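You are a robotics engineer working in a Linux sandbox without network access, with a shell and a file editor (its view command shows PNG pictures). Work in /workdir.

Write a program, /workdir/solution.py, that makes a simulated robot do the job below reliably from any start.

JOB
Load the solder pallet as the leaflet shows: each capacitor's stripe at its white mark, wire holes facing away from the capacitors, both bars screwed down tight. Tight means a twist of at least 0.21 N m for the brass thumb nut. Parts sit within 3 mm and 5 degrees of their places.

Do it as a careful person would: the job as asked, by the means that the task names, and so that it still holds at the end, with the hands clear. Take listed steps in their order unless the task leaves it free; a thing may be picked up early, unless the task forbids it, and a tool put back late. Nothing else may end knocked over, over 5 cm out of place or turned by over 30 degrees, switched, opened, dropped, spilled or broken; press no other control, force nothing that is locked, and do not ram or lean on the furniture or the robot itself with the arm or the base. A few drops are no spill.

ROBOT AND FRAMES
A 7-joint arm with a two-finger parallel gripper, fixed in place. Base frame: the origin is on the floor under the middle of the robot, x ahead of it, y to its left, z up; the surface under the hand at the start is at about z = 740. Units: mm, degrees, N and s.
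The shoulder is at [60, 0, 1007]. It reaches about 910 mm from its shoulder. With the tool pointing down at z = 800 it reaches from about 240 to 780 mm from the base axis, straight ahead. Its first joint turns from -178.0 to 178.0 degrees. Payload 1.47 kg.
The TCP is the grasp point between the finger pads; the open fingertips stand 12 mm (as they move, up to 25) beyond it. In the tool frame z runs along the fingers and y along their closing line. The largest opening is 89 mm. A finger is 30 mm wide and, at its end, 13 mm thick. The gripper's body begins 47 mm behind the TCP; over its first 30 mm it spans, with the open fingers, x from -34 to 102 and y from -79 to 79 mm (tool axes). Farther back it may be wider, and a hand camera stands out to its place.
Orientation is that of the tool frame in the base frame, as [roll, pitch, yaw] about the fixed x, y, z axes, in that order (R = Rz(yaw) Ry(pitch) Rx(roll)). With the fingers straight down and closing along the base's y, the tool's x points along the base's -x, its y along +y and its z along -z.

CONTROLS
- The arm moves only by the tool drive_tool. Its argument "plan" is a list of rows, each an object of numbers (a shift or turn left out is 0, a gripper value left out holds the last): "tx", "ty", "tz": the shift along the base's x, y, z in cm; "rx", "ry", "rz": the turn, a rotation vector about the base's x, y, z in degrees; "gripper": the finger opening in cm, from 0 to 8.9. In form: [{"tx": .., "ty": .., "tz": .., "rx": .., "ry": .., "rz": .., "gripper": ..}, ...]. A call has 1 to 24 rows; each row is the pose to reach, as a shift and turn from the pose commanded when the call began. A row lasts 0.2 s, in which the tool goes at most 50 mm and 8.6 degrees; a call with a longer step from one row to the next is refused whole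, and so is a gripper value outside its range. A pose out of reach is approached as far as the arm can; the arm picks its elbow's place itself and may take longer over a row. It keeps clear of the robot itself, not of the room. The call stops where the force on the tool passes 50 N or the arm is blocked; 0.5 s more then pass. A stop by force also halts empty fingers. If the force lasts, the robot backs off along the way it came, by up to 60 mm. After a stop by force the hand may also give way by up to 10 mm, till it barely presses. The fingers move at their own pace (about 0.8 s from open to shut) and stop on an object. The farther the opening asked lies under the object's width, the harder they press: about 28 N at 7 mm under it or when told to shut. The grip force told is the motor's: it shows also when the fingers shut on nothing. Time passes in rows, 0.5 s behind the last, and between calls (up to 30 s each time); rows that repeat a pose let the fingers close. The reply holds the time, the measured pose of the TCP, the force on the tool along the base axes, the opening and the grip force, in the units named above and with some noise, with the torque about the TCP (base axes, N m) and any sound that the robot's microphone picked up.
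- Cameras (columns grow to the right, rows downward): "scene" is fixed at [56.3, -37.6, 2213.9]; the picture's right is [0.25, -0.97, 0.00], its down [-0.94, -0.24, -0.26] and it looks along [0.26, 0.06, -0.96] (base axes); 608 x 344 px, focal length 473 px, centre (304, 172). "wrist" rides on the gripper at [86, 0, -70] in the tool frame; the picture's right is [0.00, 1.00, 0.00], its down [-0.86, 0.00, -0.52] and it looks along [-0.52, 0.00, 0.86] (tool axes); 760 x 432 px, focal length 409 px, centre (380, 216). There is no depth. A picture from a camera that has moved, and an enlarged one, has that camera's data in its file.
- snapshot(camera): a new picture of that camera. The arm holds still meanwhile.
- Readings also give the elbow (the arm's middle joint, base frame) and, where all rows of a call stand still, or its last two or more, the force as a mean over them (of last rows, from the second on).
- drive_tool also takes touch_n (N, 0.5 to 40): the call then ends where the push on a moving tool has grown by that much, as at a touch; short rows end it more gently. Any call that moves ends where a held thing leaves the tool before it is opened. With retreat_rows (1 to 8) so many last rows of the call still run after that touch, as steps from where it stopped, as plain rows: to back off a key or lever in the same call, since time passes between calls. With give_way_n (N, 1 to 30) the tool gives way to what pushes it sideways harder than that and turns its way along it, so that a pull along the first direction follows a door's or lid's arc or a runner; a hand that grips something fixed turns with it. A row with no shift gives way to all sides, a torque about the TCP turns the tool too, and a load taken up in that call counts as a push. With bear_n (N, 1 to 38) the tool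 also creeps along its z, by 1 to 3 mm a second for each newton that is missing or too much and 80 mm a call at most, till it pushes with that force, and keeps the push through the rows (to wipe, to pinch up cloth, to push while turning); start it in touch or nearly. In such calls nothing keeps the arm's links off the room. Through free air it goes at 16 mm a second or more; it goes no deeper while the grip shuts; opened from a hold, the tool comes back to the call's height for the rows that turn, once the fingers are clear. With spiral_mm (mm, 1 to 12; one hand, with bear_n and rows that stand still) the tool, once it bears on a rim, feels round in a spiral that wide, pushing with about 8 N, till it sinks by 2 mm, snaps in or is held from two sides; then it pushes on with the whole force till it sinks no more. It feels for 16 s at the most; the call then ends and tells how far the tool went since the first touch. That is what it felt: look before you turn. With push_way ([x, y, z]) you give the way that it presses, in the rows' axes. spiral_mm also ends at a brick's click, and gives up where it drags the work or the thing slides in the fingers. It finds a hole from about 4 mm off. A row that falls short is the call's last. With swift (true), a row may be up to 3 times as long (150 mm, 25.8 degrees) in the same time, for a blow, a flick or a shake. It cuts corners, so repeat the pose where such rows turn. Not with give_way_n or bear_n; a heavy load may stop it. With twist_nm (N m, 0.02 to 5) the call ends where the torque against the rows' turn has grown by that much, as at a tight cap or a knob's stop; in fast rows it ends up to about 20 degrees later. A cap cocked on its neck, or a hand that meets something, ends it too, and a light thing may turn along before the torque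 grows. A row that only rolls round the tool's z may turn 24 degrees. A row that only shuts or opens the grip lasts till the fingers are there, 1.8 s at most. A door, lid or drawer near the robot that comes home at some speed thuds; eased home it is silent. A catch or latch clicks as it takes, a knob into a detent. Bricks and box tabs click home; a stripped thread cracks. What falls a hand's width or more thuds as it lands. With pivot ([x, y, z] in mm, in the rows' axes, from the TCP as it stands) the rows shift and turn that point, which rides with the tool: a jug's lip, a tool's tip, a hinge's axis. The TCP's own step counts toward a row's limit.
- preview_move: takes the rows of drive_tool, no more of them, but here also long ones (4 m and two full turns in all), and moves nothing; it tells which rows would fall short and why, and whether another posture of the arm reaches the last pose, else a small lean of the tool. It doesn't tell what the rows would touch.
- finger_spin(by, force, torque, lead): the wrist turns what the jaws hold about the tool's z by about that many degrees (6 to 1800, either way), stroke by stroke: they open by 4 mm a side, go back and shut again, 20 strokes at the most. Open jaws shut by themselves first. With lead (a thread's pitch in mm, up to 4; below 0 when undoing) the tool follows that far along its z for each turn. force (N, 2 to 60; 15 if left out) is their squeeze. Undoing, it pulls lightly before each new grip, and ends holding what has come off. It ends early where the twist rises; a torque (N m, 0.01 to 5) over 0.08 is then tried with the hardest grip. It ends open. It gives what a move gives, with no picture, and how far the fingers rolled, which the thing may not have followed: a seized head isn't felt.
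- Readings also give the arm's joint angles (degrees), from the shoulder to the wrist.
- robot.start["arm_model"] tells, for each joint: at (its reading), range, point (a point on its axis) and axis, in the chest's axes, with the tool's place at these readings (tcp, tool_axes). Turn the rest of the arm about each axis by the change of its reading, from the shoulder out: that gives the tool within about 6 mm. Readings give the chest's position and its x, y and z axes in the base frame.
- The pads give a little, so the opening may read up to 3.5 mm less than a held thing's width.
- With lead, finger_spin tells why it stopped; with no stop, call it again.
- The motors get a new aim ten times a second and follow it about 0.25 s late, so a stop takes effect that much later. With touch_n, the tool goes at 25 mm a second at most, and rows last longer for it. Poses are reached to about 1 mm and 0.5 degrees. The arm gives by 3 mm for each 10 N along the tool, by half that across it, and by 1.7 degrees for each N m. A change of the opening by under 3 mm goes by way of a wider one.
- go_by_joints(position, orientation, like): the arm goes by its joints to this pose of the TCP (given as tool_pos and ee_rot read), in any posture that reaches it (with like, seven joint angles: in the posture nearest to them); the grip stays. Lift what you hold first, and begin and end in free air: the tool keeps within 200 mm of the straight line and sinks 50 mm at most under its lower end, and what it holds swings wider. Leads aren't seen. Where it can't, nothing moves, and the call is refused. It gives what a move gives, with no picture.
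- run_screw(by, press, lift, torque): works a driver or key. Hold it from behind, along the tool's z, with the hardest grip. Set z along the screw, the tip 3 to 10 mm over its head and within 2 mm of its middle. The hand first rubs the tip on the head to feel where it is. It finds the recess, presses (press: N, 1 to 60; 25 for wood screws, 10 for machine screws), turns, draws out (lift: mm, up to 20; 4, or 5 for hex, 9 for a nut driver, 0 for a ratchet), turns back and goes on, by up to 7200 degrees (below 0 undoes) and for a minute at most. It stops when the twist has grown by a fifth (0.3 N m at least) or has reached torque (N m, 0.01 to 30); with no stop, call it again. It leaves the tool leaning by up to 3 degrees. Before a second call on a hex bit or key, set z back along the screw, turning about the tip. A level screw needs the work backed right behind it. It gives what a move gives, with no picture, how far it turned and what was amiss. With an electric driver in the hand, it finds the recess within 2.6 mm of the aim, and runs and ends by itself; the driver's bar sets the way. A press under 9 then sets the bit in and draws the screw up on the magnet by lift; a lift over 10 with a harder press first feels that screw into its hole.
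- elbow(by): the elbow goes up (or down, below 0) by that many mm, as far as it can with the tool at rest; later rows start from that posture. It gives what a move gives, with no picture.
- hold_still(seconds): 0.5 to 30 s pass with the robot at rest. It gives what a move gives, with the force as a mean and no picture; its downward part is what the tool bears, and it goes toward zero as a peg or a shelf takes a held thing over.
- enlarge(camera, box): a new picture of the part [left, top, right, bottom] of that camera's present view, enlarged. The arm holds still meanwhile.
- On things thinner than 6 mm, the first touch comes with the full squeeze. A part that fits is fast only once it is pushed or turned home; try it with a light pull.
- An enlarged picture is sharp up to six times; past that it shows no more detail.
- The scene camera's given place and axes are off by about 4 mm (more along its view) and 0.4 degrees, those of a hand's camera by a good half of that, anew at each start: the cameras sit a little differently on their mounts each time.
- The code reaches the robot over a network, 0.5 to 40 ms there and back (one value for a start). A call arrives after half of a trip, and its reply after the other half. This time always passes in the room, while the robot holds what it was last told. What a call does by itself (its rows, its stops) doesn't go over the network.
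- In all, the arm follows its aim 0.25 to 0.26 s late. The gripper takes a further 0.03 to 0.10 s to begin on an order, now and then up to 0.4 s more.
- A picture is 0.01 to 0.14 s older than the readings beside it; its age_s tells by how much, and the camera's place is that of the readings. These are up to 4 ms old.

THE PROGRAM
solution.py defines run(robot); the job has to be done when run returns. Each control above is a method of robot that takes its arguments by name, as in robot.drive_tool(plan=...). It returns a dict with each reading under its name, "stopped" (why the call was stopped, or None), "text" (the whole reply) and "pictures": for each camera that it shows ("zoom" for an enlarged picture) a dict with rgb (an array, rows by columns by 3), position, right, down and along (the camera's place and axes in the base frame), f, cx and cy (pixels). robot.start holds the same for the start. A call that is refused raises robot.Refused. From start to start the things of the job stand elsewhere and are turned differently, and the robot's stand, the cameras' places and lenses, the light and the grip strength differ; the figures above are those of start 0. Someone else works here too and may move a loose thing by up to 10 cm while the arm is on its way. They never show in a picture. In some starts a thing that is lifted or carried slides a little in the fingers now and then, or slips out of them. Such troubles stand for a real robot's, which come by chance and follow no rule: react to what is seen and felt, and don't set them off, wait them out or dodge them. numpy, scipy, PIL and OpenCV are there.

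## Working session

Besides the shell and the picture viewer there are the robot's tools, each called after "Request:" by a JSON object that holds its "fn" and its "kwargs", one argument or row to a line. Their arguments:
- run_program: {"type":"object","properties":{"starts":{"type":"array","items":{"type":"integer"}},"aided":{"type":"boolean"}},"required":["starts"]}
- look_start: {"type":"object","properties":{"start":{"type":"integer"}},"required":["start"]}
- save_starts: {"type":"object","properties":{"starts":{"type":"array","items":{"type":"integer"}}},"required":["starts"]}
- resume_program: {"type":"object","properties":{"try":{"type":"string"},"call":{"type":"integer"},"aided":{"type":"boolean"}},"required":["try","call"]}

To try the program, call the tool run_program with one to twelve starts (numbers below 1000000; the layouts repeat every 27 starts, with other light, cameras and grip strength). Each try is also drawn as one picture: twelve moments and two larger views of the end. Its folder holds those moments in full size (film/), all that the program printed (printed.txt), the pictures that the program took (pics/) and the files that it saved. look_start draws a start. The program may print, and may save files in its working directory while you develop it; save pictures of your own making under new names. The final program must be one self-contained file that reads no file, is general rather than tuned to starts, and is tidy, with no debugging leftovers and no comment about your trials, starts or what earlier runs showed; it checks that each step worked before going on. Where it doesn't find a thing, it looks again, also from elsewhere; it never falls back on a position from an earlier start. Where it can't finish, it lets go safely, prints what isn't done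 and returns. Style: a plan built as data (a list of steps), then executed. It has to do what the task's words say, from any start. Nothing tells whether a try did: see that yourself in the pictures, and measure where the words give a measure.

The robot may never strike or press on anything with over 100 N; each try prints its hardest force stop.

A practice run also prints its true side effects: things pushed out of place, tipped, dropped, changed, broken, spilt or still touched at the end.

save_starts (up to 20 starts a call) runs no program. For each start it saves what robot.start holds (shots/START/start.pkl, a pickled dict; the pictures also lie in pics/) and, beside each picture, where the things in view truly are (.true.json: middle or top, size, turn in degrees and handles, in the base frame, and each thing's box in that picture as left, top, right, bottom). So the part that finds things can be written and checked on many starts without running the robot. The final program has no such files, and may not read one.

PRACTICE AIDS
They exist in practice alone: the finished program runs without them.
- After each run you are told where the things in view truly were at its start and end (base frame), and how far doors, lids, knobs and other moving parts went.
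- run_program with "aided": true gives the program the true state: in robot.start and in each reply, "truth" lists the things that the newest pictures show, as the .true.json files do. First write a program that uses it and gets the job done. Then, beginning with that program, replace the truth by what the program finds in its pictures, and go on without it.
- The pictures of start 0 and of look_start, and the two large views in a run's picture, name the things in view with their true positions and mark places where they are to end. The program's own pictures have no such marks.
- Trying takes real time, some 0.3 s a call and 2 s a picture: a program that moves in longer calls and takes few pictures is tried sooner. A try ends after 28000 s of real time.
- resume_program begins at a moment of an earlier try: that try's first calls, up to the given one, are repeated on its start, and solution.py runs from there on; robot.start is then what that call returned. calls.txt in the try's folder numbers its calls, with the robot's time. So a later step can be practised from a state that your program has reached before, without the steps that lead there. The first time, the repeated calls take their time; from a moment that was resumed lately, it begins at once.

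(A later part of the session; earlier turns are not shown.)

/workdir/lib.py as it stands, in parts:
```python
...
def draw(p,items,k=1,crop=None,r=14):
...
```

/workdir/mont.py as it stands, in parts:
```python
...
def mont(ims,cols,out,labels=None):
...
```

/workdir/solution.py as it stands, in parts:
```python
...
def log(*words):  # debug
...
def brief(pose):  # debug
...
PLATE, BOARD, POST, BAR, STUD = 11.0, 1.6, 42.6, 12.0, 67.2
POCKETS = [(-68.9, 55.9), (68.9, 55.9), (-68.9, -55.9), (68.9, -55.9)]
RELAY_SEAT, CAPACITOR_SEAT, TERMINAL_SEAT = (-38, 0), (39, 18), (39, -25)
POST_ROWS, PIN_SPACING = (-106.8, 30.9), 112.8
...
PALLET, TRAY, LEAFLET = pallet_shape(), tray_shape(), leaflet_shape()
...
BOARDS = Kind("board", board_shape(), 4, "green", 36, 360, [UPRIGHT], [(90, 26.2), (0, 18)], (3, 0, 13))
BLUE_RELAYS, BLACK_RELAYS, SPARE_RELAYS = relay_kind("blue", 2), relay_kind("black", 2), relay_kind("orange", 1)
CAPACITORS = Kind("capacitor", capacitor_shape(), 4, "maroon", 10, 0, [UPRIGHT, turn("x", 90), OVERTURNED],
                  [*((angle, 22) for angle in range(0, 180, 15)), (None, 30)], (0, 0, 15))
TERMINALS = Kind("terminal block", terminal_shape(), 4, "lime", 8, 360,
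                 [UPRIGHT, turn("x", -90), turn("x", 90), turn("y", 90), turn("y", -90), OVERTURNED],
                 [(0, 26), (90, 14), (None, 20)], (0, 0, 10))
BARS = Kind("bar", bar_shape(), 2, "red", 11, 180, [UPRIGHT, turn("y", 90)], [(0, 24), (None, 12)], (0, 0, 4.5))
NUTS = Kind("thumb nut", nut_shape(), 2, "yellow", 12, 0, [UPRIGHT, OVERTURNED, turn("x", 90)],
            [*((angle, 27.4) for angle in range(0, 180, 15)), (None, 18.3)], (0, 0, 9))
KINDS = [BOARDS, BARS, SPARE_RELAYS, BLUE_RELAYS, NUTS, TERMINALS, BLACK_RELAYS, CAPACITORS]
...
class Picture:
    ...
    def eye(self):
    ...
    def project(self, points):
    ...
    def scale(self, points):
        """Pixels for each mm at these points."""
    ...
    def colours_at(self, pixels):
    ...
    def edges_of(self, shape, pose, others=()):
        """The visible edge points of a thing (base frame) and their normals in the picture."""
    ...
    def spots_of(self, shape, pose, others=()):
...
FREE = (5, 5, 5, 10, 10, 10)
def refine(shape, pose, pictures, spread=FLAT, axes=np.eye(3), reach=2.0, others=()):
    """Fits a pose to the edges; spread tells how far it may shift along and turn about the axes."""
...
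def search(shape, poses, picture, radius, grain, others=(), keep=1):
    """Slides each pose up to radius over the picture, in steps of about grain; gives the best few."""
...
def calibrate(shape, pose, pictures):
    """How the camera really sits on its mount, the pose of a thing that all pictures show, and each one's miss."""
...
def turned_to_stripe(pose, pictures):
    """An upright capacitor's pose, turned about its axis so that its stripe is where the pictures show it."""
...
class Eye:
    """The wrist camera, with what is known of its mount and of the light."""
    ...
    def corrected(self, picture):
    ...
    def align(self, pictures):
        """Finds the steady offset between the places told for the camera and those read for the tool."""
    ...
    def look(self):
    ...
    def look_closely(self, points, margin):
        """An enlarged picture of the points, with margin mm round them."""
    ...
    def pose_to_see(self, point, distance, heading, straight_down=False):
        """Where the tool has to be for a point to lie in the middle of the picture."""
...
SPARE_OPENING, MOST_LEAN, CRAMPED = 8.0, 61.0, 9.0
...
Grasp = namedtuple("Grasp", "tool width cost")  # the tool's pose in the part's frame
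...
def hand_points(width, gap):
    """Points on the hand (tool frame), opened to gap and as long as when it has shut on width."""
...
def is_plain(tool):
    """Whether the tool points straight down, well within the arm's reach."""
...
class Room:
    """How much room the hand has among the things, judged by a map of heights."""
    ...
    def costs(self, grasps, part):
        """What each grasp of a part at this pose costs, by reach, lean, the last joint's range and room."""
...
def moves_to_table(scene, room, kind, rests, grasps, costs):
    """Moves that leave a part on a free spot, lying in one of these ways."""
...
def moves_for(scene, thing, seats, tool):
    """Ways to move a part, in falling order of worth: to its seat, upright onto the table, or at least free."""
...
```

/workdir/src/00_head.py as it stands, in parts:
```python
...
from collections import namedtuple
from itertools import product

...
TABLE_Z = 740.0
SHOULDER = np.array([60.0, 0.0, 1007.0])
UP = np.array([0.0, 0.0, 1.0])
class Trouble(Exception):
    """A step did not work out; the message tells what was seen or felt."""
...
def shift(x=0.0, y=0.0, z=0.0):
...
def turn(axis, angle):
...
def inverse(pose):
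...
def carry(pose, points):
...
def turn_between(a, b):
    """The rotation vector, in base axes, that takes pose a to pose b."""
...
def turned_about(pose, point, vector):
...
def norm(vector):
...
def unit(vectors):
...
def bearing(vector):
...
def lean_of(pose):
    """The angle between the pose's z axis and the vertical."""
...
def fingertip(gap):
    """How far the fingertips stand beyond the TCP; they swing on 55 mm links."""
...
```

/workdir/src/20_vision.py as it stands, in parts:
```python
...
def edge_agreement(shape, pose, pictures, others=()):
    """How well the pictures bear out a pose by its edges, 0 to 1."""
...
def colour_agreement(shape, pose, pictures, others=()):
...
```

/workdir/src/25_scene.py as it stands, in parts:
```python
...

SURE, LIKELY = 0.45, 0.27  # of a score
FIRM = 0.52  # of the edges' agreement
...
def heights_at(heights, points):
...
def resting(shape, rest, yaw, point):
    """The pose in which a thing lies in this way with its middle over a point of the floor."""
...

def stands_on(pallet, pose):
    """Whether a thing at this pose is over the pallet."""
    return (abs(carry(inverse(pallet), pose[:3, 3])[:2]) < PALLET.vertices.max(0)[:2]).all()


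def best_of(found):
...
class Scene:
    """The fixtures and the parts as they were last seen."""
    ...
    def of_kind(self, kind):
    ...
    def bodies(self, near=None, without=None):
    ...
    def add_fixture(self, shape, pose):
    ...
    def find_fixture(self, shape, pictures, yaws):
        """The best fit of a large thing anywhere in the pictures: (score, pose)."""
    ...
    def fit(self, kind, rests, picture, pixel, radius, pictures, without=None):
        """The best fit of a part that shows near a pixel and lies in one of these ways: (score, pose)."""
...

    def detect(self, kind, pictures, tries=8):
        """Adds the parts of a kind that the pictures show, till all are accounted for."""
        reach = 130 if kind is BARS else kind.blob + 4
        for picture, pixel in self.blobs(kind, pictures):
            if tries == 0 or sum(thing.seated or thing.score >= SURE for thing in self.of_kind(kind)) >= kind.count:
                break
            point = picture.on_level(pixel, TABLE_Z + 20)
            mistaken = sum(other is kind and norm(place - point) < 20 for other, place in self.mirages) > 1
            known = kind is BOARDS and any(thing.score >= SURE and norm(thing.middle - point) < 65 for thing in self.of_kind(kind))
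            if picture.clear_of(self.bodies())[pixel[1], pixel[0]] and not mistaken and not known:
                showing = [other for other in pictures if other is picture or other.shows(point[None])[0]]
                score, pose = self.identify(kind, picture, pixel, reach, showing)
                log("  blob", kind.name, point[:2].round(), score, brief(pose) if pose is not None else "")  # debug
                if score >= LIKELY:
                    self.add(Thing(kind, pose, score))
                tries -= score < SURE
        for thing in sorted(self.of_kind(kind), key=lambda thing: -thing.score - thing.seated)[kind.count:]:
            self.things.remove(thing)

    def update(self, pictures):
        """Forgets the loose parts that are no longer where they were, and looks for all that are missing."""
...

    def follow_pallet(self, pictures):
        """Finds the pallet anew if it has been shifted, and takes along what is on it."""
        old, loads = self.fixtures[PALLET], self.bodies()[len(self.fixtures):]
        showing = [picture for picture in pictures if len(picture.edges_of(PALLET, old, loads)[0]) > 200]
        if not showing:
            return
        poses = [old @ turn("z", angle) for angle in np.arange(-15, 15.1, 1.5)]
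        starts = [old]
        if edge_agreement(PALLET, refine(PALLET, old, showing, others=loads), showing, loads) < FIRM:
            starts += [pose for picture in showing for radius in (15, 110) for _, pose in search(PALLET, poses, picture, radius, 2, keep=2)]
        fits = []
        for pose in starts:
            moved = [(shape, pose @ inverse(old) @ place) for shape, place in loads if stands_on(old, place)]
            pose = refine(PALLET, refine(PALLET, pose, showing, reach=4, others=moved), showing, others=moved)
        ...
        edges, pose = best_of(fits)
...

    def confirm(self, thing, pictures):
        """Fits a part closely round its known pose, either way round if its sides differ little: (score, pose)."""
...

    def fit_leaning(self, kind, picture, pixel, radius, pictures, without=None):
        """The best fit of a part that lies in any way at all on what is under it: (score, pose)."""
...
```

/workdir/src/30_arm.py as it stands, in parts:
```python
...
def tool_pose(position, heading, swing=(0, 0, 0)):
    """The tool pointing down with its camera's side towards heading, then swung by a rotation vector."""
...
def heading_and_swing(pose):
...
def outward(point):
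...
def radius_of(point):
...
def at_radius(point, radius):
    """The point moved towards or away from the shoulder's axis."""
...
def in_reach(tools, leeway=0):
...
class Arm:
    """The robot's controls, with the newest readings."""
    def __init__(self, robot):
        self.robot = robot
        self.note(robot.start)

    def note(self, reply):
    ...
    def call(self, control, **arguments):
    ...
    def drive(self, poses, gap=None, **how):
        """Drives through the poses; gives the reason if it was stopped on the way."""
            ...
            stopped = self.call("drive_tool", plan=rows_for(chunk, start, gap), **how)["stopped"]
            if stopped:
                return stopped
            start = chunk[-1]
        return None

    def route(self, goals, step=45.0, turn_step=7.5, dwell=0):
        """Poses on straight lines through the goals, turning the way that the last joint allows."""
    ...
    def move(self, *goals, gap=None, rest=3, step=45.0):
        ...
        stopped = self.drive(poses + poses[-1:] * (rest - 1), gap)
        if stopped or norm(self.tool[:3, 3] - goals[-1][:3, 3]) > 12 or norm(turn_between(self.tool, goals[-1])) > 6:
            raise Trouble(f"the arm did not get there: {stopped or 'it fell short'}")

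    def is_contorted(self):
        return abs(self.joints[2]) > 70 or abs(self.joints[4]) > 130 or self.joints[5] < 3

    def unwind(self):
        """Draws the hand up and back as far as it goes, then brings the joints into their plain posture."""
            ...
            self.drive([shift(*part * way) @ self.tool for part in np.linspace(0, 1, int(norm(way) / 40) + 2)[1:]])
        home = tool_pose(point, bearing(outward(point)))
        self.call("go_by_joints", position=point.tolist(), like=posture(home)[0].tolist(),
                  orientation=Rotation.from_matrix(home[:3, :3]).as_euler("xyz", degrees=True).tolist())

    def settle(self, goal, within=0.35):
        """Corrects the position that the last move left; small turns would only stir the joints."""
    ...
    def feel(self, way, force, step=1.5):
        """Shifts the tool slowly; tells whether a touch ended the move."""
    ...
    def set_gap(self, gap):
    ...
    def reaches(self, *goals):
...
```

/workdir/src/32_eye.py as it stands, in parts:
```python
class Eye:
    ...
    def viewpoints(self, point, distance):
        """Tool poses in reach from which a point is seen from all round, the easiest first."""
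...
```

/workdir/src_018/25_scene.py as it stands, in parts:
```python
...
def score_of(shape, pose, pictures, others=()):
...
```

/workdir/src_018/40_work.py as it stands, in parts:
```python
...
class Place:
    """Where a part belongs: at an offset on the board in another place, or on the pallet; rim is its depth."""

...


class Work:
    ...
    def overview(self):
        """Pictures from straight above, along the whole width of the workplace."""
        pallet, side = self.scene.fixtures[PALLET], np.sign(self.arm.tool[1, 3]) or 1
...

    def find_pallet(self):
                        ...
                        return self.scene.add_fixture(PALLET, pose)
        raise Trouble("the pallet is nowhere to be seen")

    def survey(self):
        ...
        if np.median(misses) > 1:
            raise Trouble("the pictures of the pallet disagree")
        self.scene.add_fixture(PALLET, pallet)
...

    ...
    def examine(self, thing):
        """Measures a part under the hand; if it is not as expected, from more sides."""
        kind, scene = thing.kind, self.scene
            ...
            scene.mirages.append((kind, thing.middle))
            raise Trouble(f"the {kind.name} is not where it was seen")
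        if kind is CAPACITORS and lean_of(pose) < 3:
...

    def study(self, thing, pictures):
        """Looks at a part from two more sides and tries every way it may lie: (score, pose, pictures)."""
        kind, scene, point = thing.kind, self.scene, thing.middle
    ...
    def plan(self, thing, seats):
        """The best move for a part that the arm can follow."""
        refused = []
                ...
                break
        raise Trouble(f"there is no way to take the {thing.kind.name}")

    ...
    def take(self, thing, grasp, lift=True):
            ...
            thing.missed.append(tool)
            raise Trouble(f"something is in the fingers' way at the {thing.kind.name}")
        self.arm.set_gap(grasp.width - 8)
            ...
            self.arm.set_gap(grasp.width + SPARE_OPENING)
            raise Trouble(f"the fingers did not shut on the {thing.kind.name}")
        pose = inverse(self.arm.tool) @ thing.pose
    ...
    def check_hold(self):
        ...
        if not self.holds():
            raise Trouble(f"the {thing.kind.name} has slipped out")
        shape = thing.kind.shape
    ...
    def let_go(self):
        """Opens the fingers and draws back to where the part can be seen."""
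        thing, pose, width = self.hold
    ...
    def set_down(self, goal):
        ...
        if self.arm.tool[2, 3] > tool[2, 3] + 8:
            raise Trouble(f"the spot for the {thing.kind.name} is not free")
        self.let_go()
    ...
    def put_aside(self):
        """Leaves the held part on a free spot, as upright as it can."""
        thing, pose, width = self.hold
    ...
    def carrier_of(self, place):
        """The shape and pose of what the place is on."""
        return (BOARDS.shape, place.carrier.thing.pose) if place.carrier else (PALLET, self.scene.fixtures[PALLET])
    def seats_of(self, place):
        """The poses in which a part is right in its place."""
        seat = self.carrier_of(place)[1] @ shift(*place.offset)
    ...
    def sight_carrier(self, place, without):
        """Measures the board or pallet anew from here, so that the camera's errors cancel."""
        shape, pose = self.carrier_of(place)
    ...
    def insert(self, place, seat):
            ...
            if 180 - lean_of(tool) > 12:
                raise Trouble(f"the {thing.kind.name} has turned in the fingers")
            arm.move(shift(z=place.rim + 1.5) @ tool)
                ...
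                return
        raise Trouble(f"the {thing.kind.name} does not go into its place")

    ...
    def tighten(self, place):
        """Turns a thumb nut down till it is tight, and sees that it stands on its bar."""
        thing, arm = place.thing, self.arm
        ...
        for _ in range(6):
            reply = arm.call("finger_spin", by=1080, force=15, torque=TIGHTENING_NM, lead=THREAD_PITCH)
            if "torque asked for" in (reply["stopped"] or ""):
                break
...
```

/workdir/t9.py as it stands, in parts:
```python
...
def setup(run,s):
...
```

```bash
cd /workdir && python - <<'E'
import re
def sub(f,a,b,n=1):
    s=open(f).read(); assert s.count(a)>=1,(f,a); assert n!=1 or s.count(a)==1,(f,a,s.count(a)); open(f,'w').write(s.replace(a,b))
f='src/25_scene.py'
sub(f,"SURE, LIKELY = 0.45, 0.27  # of a score","SURE, LIKELY, FAINT = 0.45, 0.27, 0.14  # of a score")
sub(f,'''def stands_on(pallet, pose):
    """Whether a thing at this pose is over the pallet."""
    return (abs(carry(inverse(pallet), pose[:3, 3])[:2]) < PALLET.vertices.max(0)[:2]).all()
''','''def is_over(shape, pose, point):
    """Whether a point is over a fixture that stands at this pose."""
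    return (abs(carry(inverse(pose), point)[:2]) < shape.vertices.max(0)[:2]).all()
''')
sub(f,'''    def detect(self, kind, pictures, tries=8):''','''    def detect(self, kind, pictures, least=LIKELY, tries=8):''')
sub(f,"                if score >= LIKELY:\n                    self.add","                if score >= least:\n                    self.add")
s=open(f).read()
a=s.index('    def follow_pallet'); b=s.index('    def confirm')
s=s[:a]+'''    def follow(self, shape, pictures):
        """Finds the pallet or the tray anew if it has been shifted, and takes along what is on it."""
        old = self.fixtures[shape]
        loads = [thing for thing in self.things if is_over(shape, old, thing.middle)]

        def loads_at(pose):
            return [(thing.kind.shape, pose @ inverse(old) @ thing.pose) for thing in loads]

        def fitted(pose, reach):
            pose = refine(shape, pose, showing, reach=reach, others=loads_at(pose))
            return edge_agreement(shape, pose, showing, loads_at(pose)), pose

        showing = [picture for picture in pictures if len(picture.edges_of(shape, old, loads_at(old))[0]) > 200]
        if not showing:
            return
        edges, pose = fitted(old, 2)
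        log("  follow", shape is PALLET, edges, (pose - old)[:2, 3], turn_between(old, pose)[2])  # debug
        if edges < FIRM:
            turns = [old @ turn("z", angle) for angle in np.arange(-15, 15.1, 1.5)]
            edges, pose = best_of(fitted(fitted(start, 4)[1], 2) for picture, radius in product(showing, (15, 110))
                                  for _, start in search(shape, turns, picture, radius, 2, keep=2))
            log("  FOLLOW", edges, pose is not None and ((pose - old)[:2, 3], turn_between(old, pose)[2]))  # debug
        if edges >= FIRM and abs(carry(pose, shape.vertices) - carry(old, shape.vertices)).max() > 1.5:
            for thing in loads:
                thing.pose = pose @ inverse(old) @ thing.pose
            self.add_fixture(shape, pose)

'''+s[b:]
open(f,'w').write(s)
f='src/30_arm.py'
sub(f,'''        self.robot = robot
        self.note(robot.start)''','''        self.robot, self.fell_short = robot, False
        self.note(robot.start)''')
sub(f,'''        if stopped or norm(self.tool[:3, 3] - goals[-1][:3, 3]) > 12 or norm(turn_between(self.tool, goals[-1])) > 6:
            raise Trouble(f"the arm did not get there: {stopped or 'it fell short'}")
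''','''        if stopped:
            raise Trouble(f"the arm was {stopped}")
        self.fell_short = norm(self.tool[:3, 3] - goals[-1][:3, 3]) > 12 or norm(turn_between(self.tool, goals[-1])) > 6
        if self.fell_short:
            raise Trouble("the arm fell short")
''')
sub(f,"        return abs(self.joints[2]) > 70 or","        return self.fell_short or abs(self.joints[2]) > 70 or")
sub(f,"        home = tool_pose(point, bearing(outward(point)))\n","        home, self.fell_short = tool_pose(point, bearing(outward(point))), False\n")
E
mv src/40_work.py src_018/40_work_later.py.txt
cat > src/40_pilot.py <<'E'


# ---------------------------------------------------------------- getting about

FLIGHT_LEVELS = TABLE_Z + np.array([56.0, 84.0, 120.0, 180.0, 280.0])
RIGHTINGS = ((0, []), (40, [(300, 600)]), (80, [(450, 450)]))  # a cost, and the radii at which the hand is righted

Hold = namedtuple("Hold", "thing pose width")  # the part's pose in the tool's frame


def ways_between(start, goal, points):
    """Ways across from over one pose to over another, the lowest and straightest first."""
    def righted(pose, bounds):
        position = at_radius(pose[:3, 3], np.clip(radius_of(pose[:3, 3]), *bounds))
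        return tool_pose(position, heading_and_swing(pose)[0])

    choices = sorted(product(FLIGHT_LEVELS, RIGHTINGS, RIGHTINGS), key=lambda item: item[0] + item[1][0] + item[2][0])
    for level, (_, first), (_, last) in choices:
        stops = [start, *(righted(start, bounds) for bounds in first), *(righted(goal, bounds) for bounds in last), goal]
        yield [shift(z=max(0, level - carry(stop, points)[:, 2].min())) @ stop for stop in stops]


class Pilot:
    """Takes the hand, and what it holds, from place to place."""

    def __init__(self, robot):
        self.arm = Arm(robot)
        self.eye = Eye(self.arm)
        self.scene = Scene()
        self.hold = None

    def outline(self, gap):
        """Points on the hand, as it is and opened to gap, and on what it holds; in the tool's frame."""
        points = [hand_points(min(opening, 30), opening) for opening in {self.arm.gap, gap or self.arm.gap}]
        if self.hold:
            points.append(carry(self.hold.pose, self.hold.thing.kind.shape.points[::3]))
        return np.vstack(points)

    def travel(self, goal, gap=None, keep_clear=False):
        """Goes up, across and down to a pose by a low way that is clear; with keep_clear it may stay higher."""
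        arm, points = self.arm, self.outline(gap)
        heights = cv2.dilate(self.scene.heights(self.hold and self.hold.thing), np.ones((21, 21))) + 10
        heights = np.maximum(heights, FLIGHT_LEVELS[0] - 3)

        def is_clear(poses):
            placed = np.array([carry(pose, points) for pose in poses])
            return (placed[..., 2] > heights_at(heights, placed)).all()

        if arm.is_contorted():
            arm.unwind()
        for _ in range(20 * keep_clear):
            if not is_clear([goal]):
                goal = shift(z=8) @ goal
        way, least = None, np.inf
        for stops in ways_between(arm.tool, goal, points):
            across = np.array(arm.route(stops, 12)[len(arm.route(stops[:1], 12)) - 1:])
            unreached = (~in_reach(across, 10)).sum()
            if unreached < least and is_clear(across):
                way, least = stops, unreached
            if least == 0:
                break
        if way is None:
            log("  no way", brief(arm.tool), brief(goal))  # debug
            raise Trouble("there is no clear way for the hand")
        if least: log("  UNREACHED", least, brief(arm.tool), brief(goal))  # debug
        strayed, step = abs(arm.joints[2]) > 30, 30 if self.hold else 45
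        if (strayed or gap is not None) and norm(way[0] - arm.tool) > 1:
            arm.move(way[0], rest=1, step=step)
        if strayed:
            arm.call("elbow", by=300)
        arm.move(*(pose for pose, after in zip(way, way[1:] + [goal]) if norm(pose - after) > 0.01), goal, gap=gap, step=step)

    def look_from(self, tool):
        self.travel(tool, 89, keep_clear=True)
        return self.eye.look()

    def view(self, point, distance, heading, straight_down=False):
        return self.look_from(self.eye.pose_to_see(np.asarray(point, float), distance, heading, straight_down))
E
cat > src/42_scout.py <<'E'


# ---------------------------------------------------------------- finding things

LOOKOUTS = [SHOULDER + carry(turn("z", angle), (radius, 0, 0))
            for radius, angles in ((300, (-75, -25, 25, 75)), (620, (-60, -30, 0, 30, 60))) for angle in angles]


class Scout(Pilot):
    """Finds and measures things with the wrist camera."""

    def find_pallet(self):
        for x, y, heading in ((440, 0, 0), (480, 150, 90), (480, -150, -90), (480, -400, -90), (600, 0, 0), (480, 400, 90)):
            picture = self.view((x, y, TABLE_Z), 480, heading, True)
            picture.grey = np.percentile(picture.rgb.mean(2), 35) * np.array([1.07, 1.02, 0.91])
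            for yaws in (range(-99, -80, 3), range(0, 360, 4)):
                _, pose = self.scene.find_fixture(PALLET, [picture], yaws)
                if pose is not None:
                    spots, colours = picture.spots_of(PALLET, pose)
                    grey = picture.colours_at(picture.project(spots[colours == "grey"]))
                    picture.grey = np.median(grey, 0) if len(grey) else picture.grey
                    log("pallet", brief(pose), score_of(PALLET, pose, [picture]), picture.grey)  # debug
                    if score_of(PALLET, pose, [picture]) > SURE:
                        self.eye.grey = picture.grey
                        self.scene.add_fixture(PALLET, pose)
                        return
        raise Trouble("the pallet is nowhere to be seen")

    def overview(self):
        """Pictures from straight above, along the whole width of the workplace."""
        pallet, side = self.scene.fixtures[PALLET], np.sign(self.arm.tool[1, 3]) or 1
        return [self.view(pallet[:3, 3] + [50, side * y, 0], 420, side * heading, True)
                for y, heading in ((420, 90), (210, 90), (0, 90), (0, -90), (-210, -90), (-420, -90))]

    def calibrate_eye(self, pictures):
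        """Measures the camera's mount on the pallet, from these pictures and four close ones."""
        pallet = self.scene.fixtures[PALLET]
        pockets = sorted((carry(pallet, (x, y, PLATE)) for x, y in POCKETS), key=lambda point: bearing(point - pallet[:3, 3]),
                         reverse=bool(self.arm.tool[1, 3] > pallet[1, 3]))
        pictures = pictures + [self.view(point, 225, bearing(point - pallet[:3, 3])) for point in pockets]
        self.eye.align(pictures)
        showing = [picture for picture in map(self.eye.corrected, pictures) if len(picture.edges_of(PALLET, pallet)[0]) > 250]
        mount, pallet, misses = calibrate(PALLET, pallet, showing)
        log("mount", self.eye.offset, mount[:3, 3], turn_between(np.eye(4), mount), brief(pallet), np.array(misses))  # debug
        if np.median(misses) > 1:
            raise Trouble("the pictures of the pallet disagree")
        self.eye.mount = mount
        self.scene.add_fixture(PALLET, pallet)

    def find_furniture(self, pictures):
        for shape, yaws in product((TRAY, LEAFLET), (range(-102, -77, 6), range(0, 360, 6))):
            if shape not in self.scene.fixtures:
                score, pose = self.scene.find_fixture(shape, pictures, yaws)
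                log("fixture", shape is TRAY, score, brief(pose) if pose is not None else "")  # debug
                if score > 0.35:
                    self.scene.add_fixture(shape, pose)

    def survey(self):
        """Finds the tray, the leaflet and the parts."""
        pictures = self.overview()
        self.calibrate_eye(pictures)
        pictures, pallet = [self.eye.corrected(picture) for picture in pictures], self.scene.fixtures[PALLET][:3, 3]
        self.find_furniture(pictures)
        if len(self.scene.fixtures) < 3:
            pictures += [self.view(pallet + [170, y, 0], 480, 0, True) for y in (150, -150)]
            self.find_furniture(pictures)
        self.scene.update(pictures)
        log("FOUND", [(kind.name, [round(thing.score, 2) for thing in self.scene.of_kind(kind)]) for kind in KINDS])  # debug
        for kind in KINDS:
            self.seek(kind, kind.count * (kind is not SPARE_RELAYS), pallet + [250, 0, 0])

    def look_around(self, point):
        """Brings the scene up to date round a point, from two sides; gives the pictures."""
        point = at_radius(np.array([*point[:2], TABLE_Z]), np.clip(radius_of(point), 300, 660))
        pictures = []
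        for sign in (-1, 1):
            tools = [self.eye.pose_to_see(point, 330, bearing(outward(point)) + sign * side, True) for side in (60, 90, 120, 30)]
            pictures.append(self.look_from(min(tools, key=strain)))
        for shape in (PALLET, TRAY):
            if shape in self.scene.fixtures:
                self.scene.follow(shape, pictures)
        self.scene.update(pictures)
        return pictures

    def seek(self, kind, count, near):
        """Looks further and further from a point, till so many parts of a kind are accounted for."""
        for point in [near, *sorted(LOOKOUTS, key=lambda point: norm((point - near)[:2]))]:
            if len(self.scene.of_kind(kind)) >= count:
                return
            log("  seek", kind.name, count, point)  # debug
            pictures = self.look_around(point)
            if len(self.scene.of_kind(kind)) < count:
                self.scene.detect(kind, pictures, FAINT)
            for thing in self.scene.of_kind(kind):
                if thing.score < LIKELY and not thing.studied:
                    with suppress(Trouble):
                        self.hover_over(thing)
                        self.examine(thing)

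    def hover_over(self, thing, *tools):
        """Goes to where a part can be seen well: to one of the tool poses, if that is in reach."""
        for tool in (*tools, *self.eye.viewpoints(thing.middle, 190)):
            if in_reach(tool, 5):
                self.travel(tool, 60, keep_clear=True)
                return
        raise Trouble(f"the {thing.kind.name} is out of reach")

    def examine(self, thing):
        """Measures a part under the hand; if it is not as expected, from more sides."""
        kind, shape, scene = thing.kind, thing.kind.shape, self.scene
        pictures = [self.eye.look_closely(carry(thing.pose, shape.vertices), 14)]
        score, pose = scene.confirm(thing, pictures)
        others = scene.bodies(thing.middle, thing)
        free = refine(shape, pose, pictures, (2, 2, 2, 5, 5, 3), reach=1.5, others=others)
        gain = score_of(shape, free, pictures, others) - score
        log("  examine", kind.name, score, brief(pose), "free", gain, brief(free))  # debug
        askew = gain > 0.05 and (norm(turn_between(pose, free)) > 3 or abs(free[2, 3] - pose[2, 3]) > 2.5)
        doubtful = score < SURE or askew or (lean_of(pose) > 3 and not thing.studied)
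        if doubtful and colour_agreement(shape, pose, pictures, others) > 0.15:
            score, pose, pictures = self.study(thing, pictures)
        if score < LIKELY:
            scene.things.remove(thing)
            scene.mirages.append((kind, thing.middle))
            raise Trouble(f"the {kind.name} is not where it was seen")
        if kind is CAPACITORS and lean_of(pose) < 3:
            pose = turned_to_stripe(pose, pictures)
            log("  stripe", brief(pose))  # debug
        elif not kind.period and lean_of(pose) >= 3:
            pose = pose @ turn("z", bearing(pose[2, :2]) - 90)
        thing.pose, thing.score = pose, score

    def study(self, thing, pictures):
        """Looks at a part from two more sides and tries every way it may lie: (score, pose, pictures)."""
        kind, shape, scene, point = thing.kind, thing.kind.shape, self.scene, thing.middle
        for tool in self.eye.viewpoints(point, 190):
            sight = unit((tool @ self.eye.on_tool)[:3, 3] - point)
            if len(pictures) < 3 and all(sight @ unit(picture.eye - point) < 0.8 for picture in pictures):
                self.travel(tool, 89, keep_clear=True)
                pictures.append(self.eye.look_closely(carry(thing.pose, shape.vertices), 28))
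        pixel, others = pictures[-1].project(point), scene.bodies(point, thing)
        best = best_of([scene.confirm(thing, pictures), scene.fit(kind, kind.rests, pictures[-1], pixel, 18, pictures, thing)])
        free = refine(shape, best[1], pictures, FREE, reach=3, others=others)
        score, pose = best_of([(score_of(shape, free, pictures, others), free),
                               scene.fit_leaning(kind, pictures[-1], pixel, 18, pictures, thing) if best[0] < 0.6 else (0, None)])
        log("  study", kind.name, best[0], brief(best[1]), "free", score, brief(pose))  # debug
        thing.studied = True
        return *best_of([best, (score - 0.05, pose)]), pictures
E
cat > src/44_hand.py <<'E'


# ---------------------------------------------------------------- taking and leaving

HOVER = 60.0  # this far behind a grasp, the part lies in the middle of the picture


def way_out(tool):
    """The steepest way up between the pads."""
    return unit(UP - tool[:3, 1] * tool[2, 1])


def fit_in_hand(shape, pose, picture, enough):
    """The best fit of a held part that may have slid down, or else turned, between the pads: (score, pose)."""
    closing, out = picture.tool[:3, 1], way_out(picture.tool)
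    axes, pivot = np.stack([np.cross(closing, out), closing, out], 1), carry(picture.tool, (0, 0, 15))

    def fitted(start, spread, reach):
        found = refine(shape, start, [picture], spread, axes, reach)
        return score_of(shape, found, [picture]) - 0.004 * norm(turn_between(pose, found)), found

    best = best_of(fitted(shift(*-depth * out) @ pose, (0.4, 0.2, 3, 0, 1, 0), 1.5) for depth in np.arange(0, 13, 2))
    if best[0] < enough:
        starts = [shift(*axes @ (aside, 0, -depth)) @ turned_about(pose, pivot, angle * closing)
                  for aside, depth, angle in product((-5, 0, 5), (0, 4, 8), (-20, -8, 0, 8, 20))]
        score, found = best_of(fitted(start, (3, 0.2, 3, 0, 8, 0), 3) for start in starts)
        best = best_of([best, (score - 0.03, found)])
    return best


class Hand(Scout):
    """Takes parts, keeps track of them between the fingers and sets them down."""

    def best_move(self, thing, seats):
        """The best move for a part that the arm can follow."""
        refused = []
        for move in moves_for(self.scene, thing, seats, self.arm.tool):
            tools = [thing.pose @ move.grasp.tool, move.goal @ move.grasp.tool]
            if any(norm(turn_between(tool, other)) < 6 and norm(tool - other) < 15 for tool in tools for other in refused + thing.missed):
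                continue
            log("  move", move.cost, move.grasp.width, brief(tools[0]), "->", brief(tools[1]))  # debug
            beyond = [tool for tool in tools if not is_plain(tool) and not self.arm.reaches(shift(z=40) @ tool, tool)]
            refused += beyond
            if not beyond:
                return move
            if len(refused) > 30:
                break
        raise Trouble(f"there is no way to take the {thing.kind.name}")

    def approach(self, thing, seats):
        """Measures a part from behind the grasp that it seems to call for."""
        tools = []
        with suppress(Trouble):
            tools.append(thing.pose @ self.best_move(thing, seats).grasp.tool @ shift(z=-HOVER))
        self.hover_over(thing, *tools)
        self.examine(thing)

    def take(self, thing, grasp):
        """Shuts the fingers on a part, and sees how it stands between them."""
        arm, shape, tool = self.arm, thing.kind.shape, thing.pose @ grasp.tool
        out = way_out(tool)
        above = (carry(thing.pose, shape.vertices) @ out).max() - (carry(tool, hand_points(grasp.width, 0)) @ out).min() + 4
        self.travel(shift(*out * above) @ tool, grasp.width + SPARE_OPENING)
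        arm.settle(shift(*out * above) @ tool, 0.7)
        arm.feel(-out * above, 6, 4)
        if (arm.tool[:3, 3] - tool[:3, 3]) @ out > 2.5:
            thing.missed.append(tool)
            raise Trouble(f"something is in the fingers' way at the {thing.kind.name}")
        arm.set_gap(grasp.width - 8)
        if abs(arm.gap - grasp.width) > 3:
            arm.set_gap(grasp.width + SPARE_OPENING)
            raise Trouble(f"the fingers did not shut on the {thing.kind.name}")
        pose = inverse(arm.tool) @ thing.pose
        pose[1, 3] -= carry(pose, thing.kind.middle)[1]
        if lean_of(thing.pose) < 3:
            picture = self.eye.look_closely(carry(thing.pose, shape.vertices), 6)
            others = self.scene.bodies(thing.middle, thing)
            spread = (1, 1, 0, 0, 0, 1.5 if thing.kind.period else 0)
            seen = refine(shape, arm.tool @ pose, [picture], spread, reach=1.5, others=others)
            log("  in hand", score_of(shape, seen, [picture], others), (inverse(picture.tool) @ seen - pose)[:3, 3], turn_between(arm.tool @ pose, seen))  # debug
            pose = inverse(picture.tool) @ seen
        return Hold(thing, pose, grasp.width)

    def pick_up(self, thing, grasp):
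        self.hold = self.take(thing, grasp)
        self.arm.move(shift(z=8) @ self.arm.tool, rest=1, step=8)

    def holds(self):
        return self.hold is not None and abs(self.arm.gap - self.hold.width) < 4

    def check_hold(self, goal):
        """Sees whether the part has moved between the pads, and whether it can still be brought to its goal."""
        thing, pose, width = self.hold
        if not self.holds():
            raise Trouble(f"the {thing.kind.name} has slipped out")
        shape = thing.kind.shape
        picture = self.eye.look_closely(carry(self.arm.tool @ pose, shape.vertices), 12)
        thing.pose = picture.tool @ pose
        before = score_of(shape, thing.pose, [picture])
        score, seen = fit_in_hand(shape, thing.pose, picture, max(SURE, 0.8 * thing.score))
        pixels = picture.project(carry(seen, shape.vertices)) - picture.project(carry(thing.pose, shape.vertices))
        moved = abs(pixels).max() / picture.scale(thing.middle)
        log("  hold", before, score, moved, (inverse(picture.tool) @ seen - pose)[:3, 3], turn_between(thing.pose, seen) @ picture.tool[:3, :3], "was", pose[:3].ravel())  # debug
        if moved > 0.6 and score > before + 0.08:
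            log("  SLID")  # debug
            thing.pose, self.hold = seen, Hold(thing, inverse(picture.tool) @ seen, width)
            grasp = Grasp(inverse(self.hold.pose), width, 0)
            if np.isinf(Room(self.scene.heights(without=thing)).costs([grasp], goal)[0]):
                raise Trouble(f"the {thing.kind.name} has turned too far in the fingers")

    def let_go(self):
        """Opens the fingers and draws back to where the part can be seen."""
        thing, pose, width = self.hold
        thing.pose, thing.studied, thing.missed, self.hold = self.arm.tool @ pose, False, [], None
        self.arm.set_gap(width + SPARE_OPENING)
        self.arm.move(shift(*way_out(self.arm.tool) * HOVER) @ self.arm.tool, step=20)

    def set_down(self, goal):
        """Lowers the held part onto the table till it touches."""
        arm, thing = self.arm, self.hold.thing
        self.travel(shift(z=45) @ goal @ inverse(self.hold.pose))
        self.check_hold(goal)
        tool = goal @ inverse(self.hold.pose)
        arm.move(shift(z=45) @ tool, rest=1)
        if not arm.feel(-33 * UP, 4, 4):
            arm.feel(-20 * UP, 4)
        if arm.tool[2, 3] > tool[2, 3] + 10:
            raise Trouble(f"the spot for the {thing.kind.name} is not free")
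        self.let_go()
        rest = min(thing.kind.rests, key=lambda rest: norm(rest[2] - goal[2] * [1, 1, 1, 0]))
        spot = thing.middle * [1, 1, 0] + TABLE_Z * UP
        thing.pose = resting(thing.kind.shape, rest, bearing((goal @ inverse(rest))[:3, 0]), spot)
        thing.laid = lean_of(goal) > 45

    def put_aside(self):
        """Leaves the held part on a free spot, as upright as it can."""
        tried = []
        while self.holds():
            thing, pose, width = self.hold
            room, grasps = Room(self.scene.heights(without=thing)), [Grasp(inverse(pose), width, 0)]
            moves = (move for rest in thing.kind.rests
                     for move in moves_to_table(self.scene, room, thing.kind, [rest], grasps, np.zeros(1)))
            goal = next((move.goal for move in moves if all(norm(move.goal - other) > 40 for other in tried)), None)
            if goal is None:
                raise Trouble(f"there is no free spot for the {thing.kind.name}")
            tried.append(goal)
            with suppress(Trouble):
                self.set_down(goal)

    def recover(self, point):
        """After a mishap near a point: frees the hand, finds what it has lost and looks at how things stand."""
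        self.put_aside()
        if self.hold:
            thing, self.hold, here = self.hold.thing, None, self.arm.tool[:3, 3]
            count, back = len(self.scene.of_kind(thing.kind)), (thing.middle - here) * [1, 1, 0]
            self.scene.things.remove(thing)
            self.seek(thing.kind, count, here + min(norm(back), 90) * unit(back))
        else:
            self.look_around(point)

    def withdraw(self):
        self.put_aside()
        self.hold = None
        self.travel(tool_pose((380, 0, TABLE_Z + 260), 0), 89)
E
cat > src/46_work.py <<'E'


# ---------------------------------------------------------------- putting parts in their places

NUT_WIDTH, THREAD_START, THREAD_PITCH, TIGHTENING_NM = 27.4, 6.6, 1.0, 0.3


class Place:
    """Where a part belongs: at an offset on the board in another place, or on the pallet; rim is its depth."""

    def __init__(self, name, kind, carrier, offset, rim):
        self.name, self.kind, self.carrier, self.offset, self.rim = name, kind, carrier, offset, rim
        self.thing = None


class Work(Hand):
    """The steps of the job."""

    def carrier_of(self, place):
        """The shape and pose of what the place is on."""
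        return (BOARDS.shape, place.carrier.thing.pose) if place.carrier else (PALLET, self.scene.fixtures[PALLET])

    def seats_of(self, place):
        """The poses in which a part is right in its place."""
        seat = self.carrier_of(place)[1] @ shift(*place.offset)
        return [seat @ turn("z", angle) for angle in range(0, 360, 30 if place.kind is NUTS else place.kind.period or 360)]

    def nearest_seat(self, place, pose):
        return min(self.seats_of(place), key=lambda seat: norm(turn_between(seat, pose)))

    def sight_carrier(self, place):
        """Measures the board or pallet anew from here, so that the camera's errors cancel."""
        shape, pose = self.carrier_of(place)
        others = [body for body in self.scene.bodies(self.arm.tool[:3, 3]) if body[1] is not pose and body[0] is not PALLET]
        picture = self.eye.look()
        seen = refine(shape, pose, [picture], (1.5, 1.5, 0, 0, 0, 0.7), reach=1.8, others=others)
        edges = edge_agreement(shape, seen, [picture], others)
        log("  carrier", edges, (seen - pose)[:2, 3], turn_between(pose, seen)[2])  # debug
        if edges < FIRM:
            self.scene.follow(PALLET, [picture])
        elif place.carrier:
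            place.carrier.thing.pose = seen
        else:
            self.scene.fixtures[PALLET] = seen

    def press_home(self, place, seat, with_spiral):
        """Lowers the held part from above its seat, feeling for the bottom; gives how high it stays."""
        arm, over_rim = self.arm, shift(z=place.rim + 1.5) @ seat @ inverse(self.hold.pose)

        def height():
            return (arm.tool @ self.hold.pose)[2, 3] - seat[2, 3]

        arm.move(shift(z=10) @ over_rim, rest=1)
        if not arm.feel(over_rim[:3, 3] - arm.tool[:3, 3], 6, 4):
            arm.settle(over_rim)
            arm.feel(-(height() + 4) * UP, 5, 1.0)
        for force in (8, 12):
            if 0.7 < height() < place.rim - 0.8:
                arm.feel(-(height() + 5) * UP, force, 1.0)
        if with_spiral and abs(height() - place.rim) < 2:
            arm.drive([arm.tool] * 3, bear_n=9, spiral_mm=3)
        return height()

    def insert(self, place, seat):
        """Brings the held part into its place, and lets go of it there."""
        thing = self.hold.thing
        self.travel(shift(z=place.rim + 14) @ seat @ inverse(self.hold.pose))
        for attempt in range(6):
            self.check_hold(seat)
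            self.sight_carrier(place)
            seat = self.nearest_seat(place, seat)
            if lean_of(seat @ inverse(self.hold.pose)) < 168:
                raise Trouble(f"the {thing.kind.name} has turned in the fingers")
            height = self.press_home(place, seat, with_spiral=attempt >= 2)
            log("  insert", attempt, "height", height, (self.arm.tool @ self.hold.pose - seat)[:2, 3], turn_between(seat, self.arm.tool @ self.hold.pose))  # debug
            if height < (2.8 if place.kind is NUTS else 1.5) and self.holds():  # the thread holds a nut that has sunk
                self.let_go()
                thing.pose = seat
                return
            self.arm.move(shift(z=place.rim + 12 - height) @ self.arm.tool)
        raise Trouble(f"the {thing.kind.name} does not go into its place")

    def sits_in(self, thing, place):
        seat = self.nearest_seat(place, thing.pose)
        miss, twist = thing.pose[:3, 3] - seat[:3, 3], turn_between(seat, thing.pose) * [1, 1, place.kind is not NUTS]
        log("  sits", place.name, miss, twist)  # debug
        return norm(miss) < 2.2 and norm(twist) < 3.2

    def choose(self, kind):
        """The loose part of a kind to try next: first any that lies on the pallet, then the nearest plain one."""
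        pallet = self.scene.fixtures[PALLET]
        self.seek(kind, sum(thing.seated for thing in self.scene.of_kind(kind)) + 1, pallet[:3, 3])
        loose = [thing for thing in self.scene.of_kind(kind) if not thing.seated]
        return min(loose, default=None, key=lambda thing: (
            3 * thing.failures - 10 * is_over(PALLET, pallet, thing.middle) + (lean_of(thing.pose) > 3)
            - min(thing.score, SURE) + norm(thing.middle - pallet[:3, 3]) / 2000))

    def advance(self, thing, place):
        """Makes one move towards having a part in its place; tells whether it is seen to be there."""
        self.approach(thing, self.seats_of(place))
        if self.sits_in(thing, place):
            return True
        seats = self.seats_of(place)
        move = self.best_move(thing, seats)
        self.pick_up(thing, move.grasp)
        if not any(move.goal is seat for seat in seats):
            self.set_down(move.goal)
            return False
        self.insert(place, move.goal)
        self.examine(thing)
        return self.sits_in(thing, place)

    def fill(self, place):
        """Sees to it that a part is right in its place, whatever comes between."""
        thing, upset = place.thing, None
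        if thing:
            thing.seated = False
        for _ in range(16):
            try:
                if upset is not None:
                    self.recover(upset)
                    thing = upset = None
                thing = thing or self.choose(place.kind)
                if thing is None:
                    break
                if self.advance(thing, place):
                    thing.seated, place.thing = True, thing
                    return
            except Trouble as trouble:
                log("TROUBLE", trouble)  # debug
                upset = thing.middle if thing else self.arm.tool[:3, 3]
                if thing:
                    thing.failures += 1
        raise Trouble(f"no {place.kind.name} could be put on {place.name}")

    def inspect(self, places):
        for place in places:
            self.fill(place)

    def turn_nut(self, thing, angle):
        """Turns a nut on its stud by so much, or till it is tight; tells whether it came tight."""
        arm, position = self.arm, thing.pose[:3, 3] + (7 + fingertip(NUT_WIDTH)) * UP
        self.take(thing, Grasp(inverse(thing.pose) @ tool_pose(position, bearing(outward(position))), NUT_WIDTH, 0))
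        tight = False
        while angle > 0 and not tight:
            reply = arm.call("finger_spin", by=1080, force=15, torque=TIGHTENING_NM, lead=THREAD_PITCH)
            angle, tight = angle - max(reply.get("fingers rolled", 0), 360), "torque asked for" in (reply["stopped"] or "")
        arm.move(shift(z=HOVER) @ arm.tool, step=20)
        return tight

    def height_on_stud(self, place):
        """How far the nut under the hand stands above its bar."""
        thing, shape = place.thing, NUTS.shape
        picture = self.eye.look_closely(carry(thing.pose, shape.vertices), 14)
        others, lowest = self.scene.bodies(thing.middle, thing), shift(z=-THREAD_START) @ self.seats_of(place)[0]
        poses = [refine(shape, shift(z=z) @ lowest, [picture], (0.3, 0.3, 3, 0, 0, 0), reach=1.5, others=others) for z in range(0, 8, 2)]
        score, pose = best_of((score_of(shape, pose, [picture], others), pose) for pose in poses)
        log("  nut", score, (pose - lowest)[:3, 3])  # debug
        if score < LIKELY:
            raise Trouble("the thumb nut is not to be seen on its stud")
        thing.pose = pose
        return pose[2, 3] - lowest[2, 3]

    def tighten(self, place):
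        """Turns a thumb nut down till it is tight, and sees that it stands on its bar."""
        for _ in range(3):
            try:
                tight = self.turn_nut(place.thing, 360 * (THREAD_START / THREAD_PITCH + 3))
                self.sight_carrier(place)
                if self.height_on_stud(place) < 2 and tight:
                    return
            except Trouble as trouble:
                log("TROUBLE", trouble)  # debug
                self.look_around(place.thing.middle)
        raise Trouble("the thumb nut does not come tight on its bar")
E
cat > src/50_plan.py <<'E'


# ---------------------------------------------------------------- the plan

Step = namedtuple("Step", "words action arguments")


def make_plan():
    """The steps in the leaflet's order."""
    names = ("far left", "far right", "near left", "near right")
    boards = [Place(f"the {name} pocket", BOARDS, None, (x, y, PLATE), 3.7) for name, (x, y) in zip(names, POCKETS)]
    fittings = (([BLUE_RELAYS, BLUE_RELAYS, BLACK_RELAYS, BLACK_RELAYS], RELAY_SEAT, 6.9),
                ([CAPACITORS] * 4, CAPACITOR_SEAT, 6.6),
                ([TERMINALS] * 4, TERMINAL_SEAT, 6.0))
    parts = [Place(f"the {name} board", kind, board, (*seat, BOARD), rim)
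             for kinds, seat, rim in fittings for name, kind, board in zip(names, kinds, boards)]
    rows, nut_level = list(zip(("left", "right"), POST_ROWS)), POST + BAR + THREAD_START
    bars = [Place(f"the {side} posts", BARS, None, (x, 0, POST), STUD - POST) for side, x in rows]
    nuts = [Place(f"the {side} stud", NUTS, None, (x, 0, nut_level), STUD - nut_level) for side, x in rows]

    def filling(place):
        return Step(f"put a {place.kind.name} on {place.name}", Work.fill, (place,))

    def tightening(place):
        return Step(f"screw down the nut on {place.name}", Work.tighten, (place,))

    return [Step("find the pallet", Work.find_pallet, ()),
            Step("find the parts", Work.survey, ()),
            *map(filling, boards + parts),
            Step("check the parts on the boards", Work.inspect, (parts,)),
            *map(filling, bars),
            *(step(nut) for nut in nuts for step in (filling, tightening)),
            Step("take the hand away", Work.withdraw, ())]


def run(robot):
    work, steps = Work(robot), make_plan()
    try:
        while steps:
            log("STEP", steps[0].words, "cpu", _time.process_time())  # debug
            steps[0].action(work, *steps[0].arguments)
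            steps.pop(0)
    except Exception as reason:
        import traceback; log("FAILED", traceback.format_exc())  # debug
        print(f"Stopped: {reason}.")
        print("Not done: " + "; ".join(step.words for step in steps) + ".")
        try:
            work.withdraw()
        except Trouble as trouble:
            print(f"The hand is not clear: {trouble}.")
E
sed -i 's/^from itertools import product/from contextlib import suppress\nfrom itertools import product/' src/00_head.py
python build.py && (python -m pyflakes solution.py 2>&1 | head)
```

```text
1930 lines
python3.13: No module named pyflakes
```

```bash
cd /workdir && export OMP_NUM_THREADS=1 OPENBLAS_NUM_THREADS=1 && cat > t11.py <<'E'
from t9 import *
def pose_of(t):
    m=re.search(r'\(([-\d. ]+)\| (\S+) lean (\S+?)\)',t); return shift(*map(float,m[1].split()))@turn('z',float(m[2])),float(m[3])
for s in sys.argv[2:]:
    pic,P,pal,L=setup(sys.argv[1],int(s)); L=L.splitlines(); hold=None
    for i,l in enumerate(L):
        if l.startswith('   #'):
            n=int(l.split()[0][1:]); gap=float(re.search(r'gap (\S+)',l)[1])
        if l.startswith('  examine'):
            kind=next(k for k in KINDS if l.startswith('  examine '+k.name)); T,lean=pose_of(l); sc=float(l[len('  examine '+kind.name):].split()[0]); hold=None
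        if l.startswith('  stripe'): T,lean=pose_of(l)
        if l.startswith('  in hand') and lean<1:
            p=pic(n,gap); T2=refine(kind.shape,T,[p],(1.5,1.5,0,0,0,1.5*bool(kind.period)),reach=2); hold=inverse(p.tool)@T2
        if l.startswith('  hold') and hold is not None:
            p=pic(n,gap); old=p.tool@hold; b=score_of(kind.shape,old,[p]); t=time.time()
            score,seen=fit_in_hand(kind.shape,old,p,max(SURE,.8*sc))
            if score>b+.05 or 'SLID' in L[i+1] or b<.5:
                print(s,n,kind.name,'%.2f %.2f %.2f'%(sc,b,score),(inverse(p.tool)@seen-hold)[:3,3].round(1),(turn_between(old,seen)@p.tool[:3,:3]).round(1),'%.1fs'%(time.time()-t),'| old:',l[7:75])
E
python t11.py 018 28 30 44 49 51
```

```text
28 154 board 0.83 0.73 0.82 [-0.3 -0.   0.6] [ 0.  -0.5 -0. ] 0.4s | old: 0.73 0.82 0.77 [-0.33 -0.05  0.66] [ 0.   -0.62 -0.  ]
30 182 blue relay 0.85 0.75 0.82 [-0.6 -0.1  0.5] [-0.  -0.9  0. ] 0.2s | old: 0.75 0.82 0.56 [-0.62 -0.15  0.56] [-0.   -0.86  0.  ]
30 218 blue relay 0.87 0.30 0.81 [-0.4 -0.1  2.9] [ 0.  -0.5 -0. ] 0.2s | old: 0.30 0.82 2.60 [-0.49 -0.08  3.02] [ 0.   -0.54 -0.  ]
30 244 black relay 0.88 0.54 0.62 [-0.5  0.1  0.4] [ 0.  1. -0.] 1.4s | old: 0.54 0.64 0.79 [-0.91  0.18  0.78] [ 0.    0.96 -0.  ]
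30 337 capacitor 0.65 0.45 0.51 [-4.9 -0.1  1.4] [-0.  -8.3 -0. ] 1.2s | old: 0.45 0.57 3.60 [-4.89 -0.07  1.31] [-0.   -8.42 -0.  ]
30 393 capacitor 0.65 0.73 0.70 [ 0.  -0.  -0.3] [-0.  -0.4 -0. ] 0.2s | old: 0.54 0.64 1.76 [-0.6   0.04  1.64] [-0.  4. -0.]
30 411 capacitor 0.67 0.50 0.50 [-5.4 -0.   2.8] [-0.  -4.4 -0. ] 1.4s | old: 0.50 0.54 3.60 [-5.72 -0.05  2.09] [-0.   -8.05 -0.  ]
44 37 board 0.77 0.32 0.83 [ 0.1 -0.1  4.4] [0.  1.1 0. ] 0.5s | old: 0.32 0.84 4.00 [-0.01 -0.05  4.45] [ 0.    1.05 -0.  ]
44 711 thumb nut 0.77 0.18 0.86 [ 0.1 -0.1  9. ] [ 0.  -0.2  0. ] 0.1s | old: 0.18 0.86 7.26 [ 0.58 -0.09  8.53] [ 0.    0.13 -0.  ]
49 101 board 0.86 0.34 0.82 [-0.3 -0.1  4.8] [0.  0.6 0. ] 0.4s | old: 0.34 0.83 4.03 [-0.36 -0.09  4.88] [0.   0.57 0.  ]
49 127 blue relay 0.92 0.32 0.40 [ 0.   0.  -0.1] [0.  0.5 0. ] 1.2s | old: 0.56 0.59 4.11 [1.75 0.04 1.13] [ 0.    6.87 -0.  ]
49 187 black relay 0.88 0.29 0.84 [-2.1 -0.   6.5] [-0.  -6.1  0. ] 1.2s | old: 0.30 0.90 7.91 [-2.09  0.01  6.46] [-0.   -5.95 -0.  ]
49 272 capacitor 0.68 0.46 0.53 [-6.2 -0.   3.5] [-0. -5. -0.] 1.0s | old: 0.46 0.58 3.47 [-5.02 -0.08  1.64] [-0.   -8.07 -0.  ]
51 92 board 0.79 0.70 0.78 [-0.5 -0.   0.5] [-0.  -0.3  0. ] 0.5s | old: 0.70 0.78 0.53 [-0.52 -0.04  0.47] [-0.   -0.44  0.  ]
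51 165 blue relay 0.88 0.66 0.73 [-0.3 -0.   0.1] [ 0.   0.8 -0. ] 0.2s | old: 0.70 0.74 0.81 [-0.23  0.    0.18] [-0.    0.73  0.  ]
51 259 black relay 0.98 0.73 0.93 [-0.8  0.1  0.4] [ 0.  -0.7 -0. ] 0.1s | old: 0.74 0.93 0.50 [-0.8  -0.01  0.37] [-0.   -0.76  0.  ]
51 297 capacitor 0.62 0.43 0.53 [-5.2 -0.   2.7] [-0.  -4.3 -0. ] 1.7s | old: 0.44 0.51 0.38 [-1.13 -0.16  1.11] [ 0.   -0.27  0.  ]
51 359 capacitor 0.75 0.41 0.44 [-5.3  0.   3. ] [ 0.  -4.4  0. ] 1.6s | old: 0.41 0.49 2.46 [-5.4   0.02  3.03] [ 0.   -4.35  0.  ]
51 569 bar 0.74 0.79 0.83 [ 0.  -0.  -0.6] [-0.   0.2 -0. ] 0.1s | old: 0.81 0.92 12.02 [ 2.29 -0.02 -0.39] [-0.    0.51 -0.  ]
```

```bash
cd /workdir && export OMP_NUM_THREADS=1 OPENBLAS_NUM_THREADS=1 && cat > t12.py <<'E'
from t9 import *
import pickle
def pose_of(t):
    m=re.search(r'\(([-\d. ]+)\| (\S+) lean (\S+?)\)',t); return shift(*map(float,m[1].split()))@turn('z',float(m[2])),float(m[3])
out=[]
for s in (28,30,44,49,51):
    pic,P,pal,L=setup('018',int(s)); L=L.splitlines(); hold=None
    for i,l in enumerate(L):
        if l.startswith('   #'):
            n=int(l.split()[0][1:]); gap=float(re.search(r'gap (\S+)',l)[1])
        if l.startswith('  examine'):
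            kind=next(k for k in KINDS if l.startswith('  examine '+k.name)); T,lean=pose_of(l); hold=None
        if l.startswith('  stripe'): T,lean=pose_of(l)
        if l.startswith('  in hand') and lean<1 and kind is CAPACITORS:
            p=pic(n,gap); T2=refine(kind.shape,T,[p],(1.5,1.5,0,0,0,0),reach=2); hold=inverse(p.tool)@T2; first=(n,gap)
        if l.startswith('  hold') and hold is not None:
            out.append((s,first,(n,gap),hold)); hold=None
pickle.dump(out,open('caps.pkl','wb')); print([(o[0],o[2][0]) for o in out])
ims=[];lab=[]
for s,first,sec,hold in out:
    if (s,sec[0]) in ((30,337),(49,272),(51,297),(51,359)):
        pic,P,pal,L=setup('018',s)
        for n,g in (first,sec):
            p=pic(n,g); im=draw(p,[(CAPACITORS.shape,p.tool@hold)],1,40,r=20); ims.append(cv2.resize(im,(380,400))); lab.append(f'{s} {n}')
mont(ims,4,'view/a.png',lab)
E
python t12.py
```

```text
[(28, 321), (28, 345), (28, 367), (28, 397), (28, 412), (30, 319), (30, 337), (30, 411), (30, 458), (44, 294), (44, 310), (44, 335), (44, 357), (49, 251), (49, 272), (49, 359), (51, 297), (51, 320), (51, 342), (51, 359)]
```

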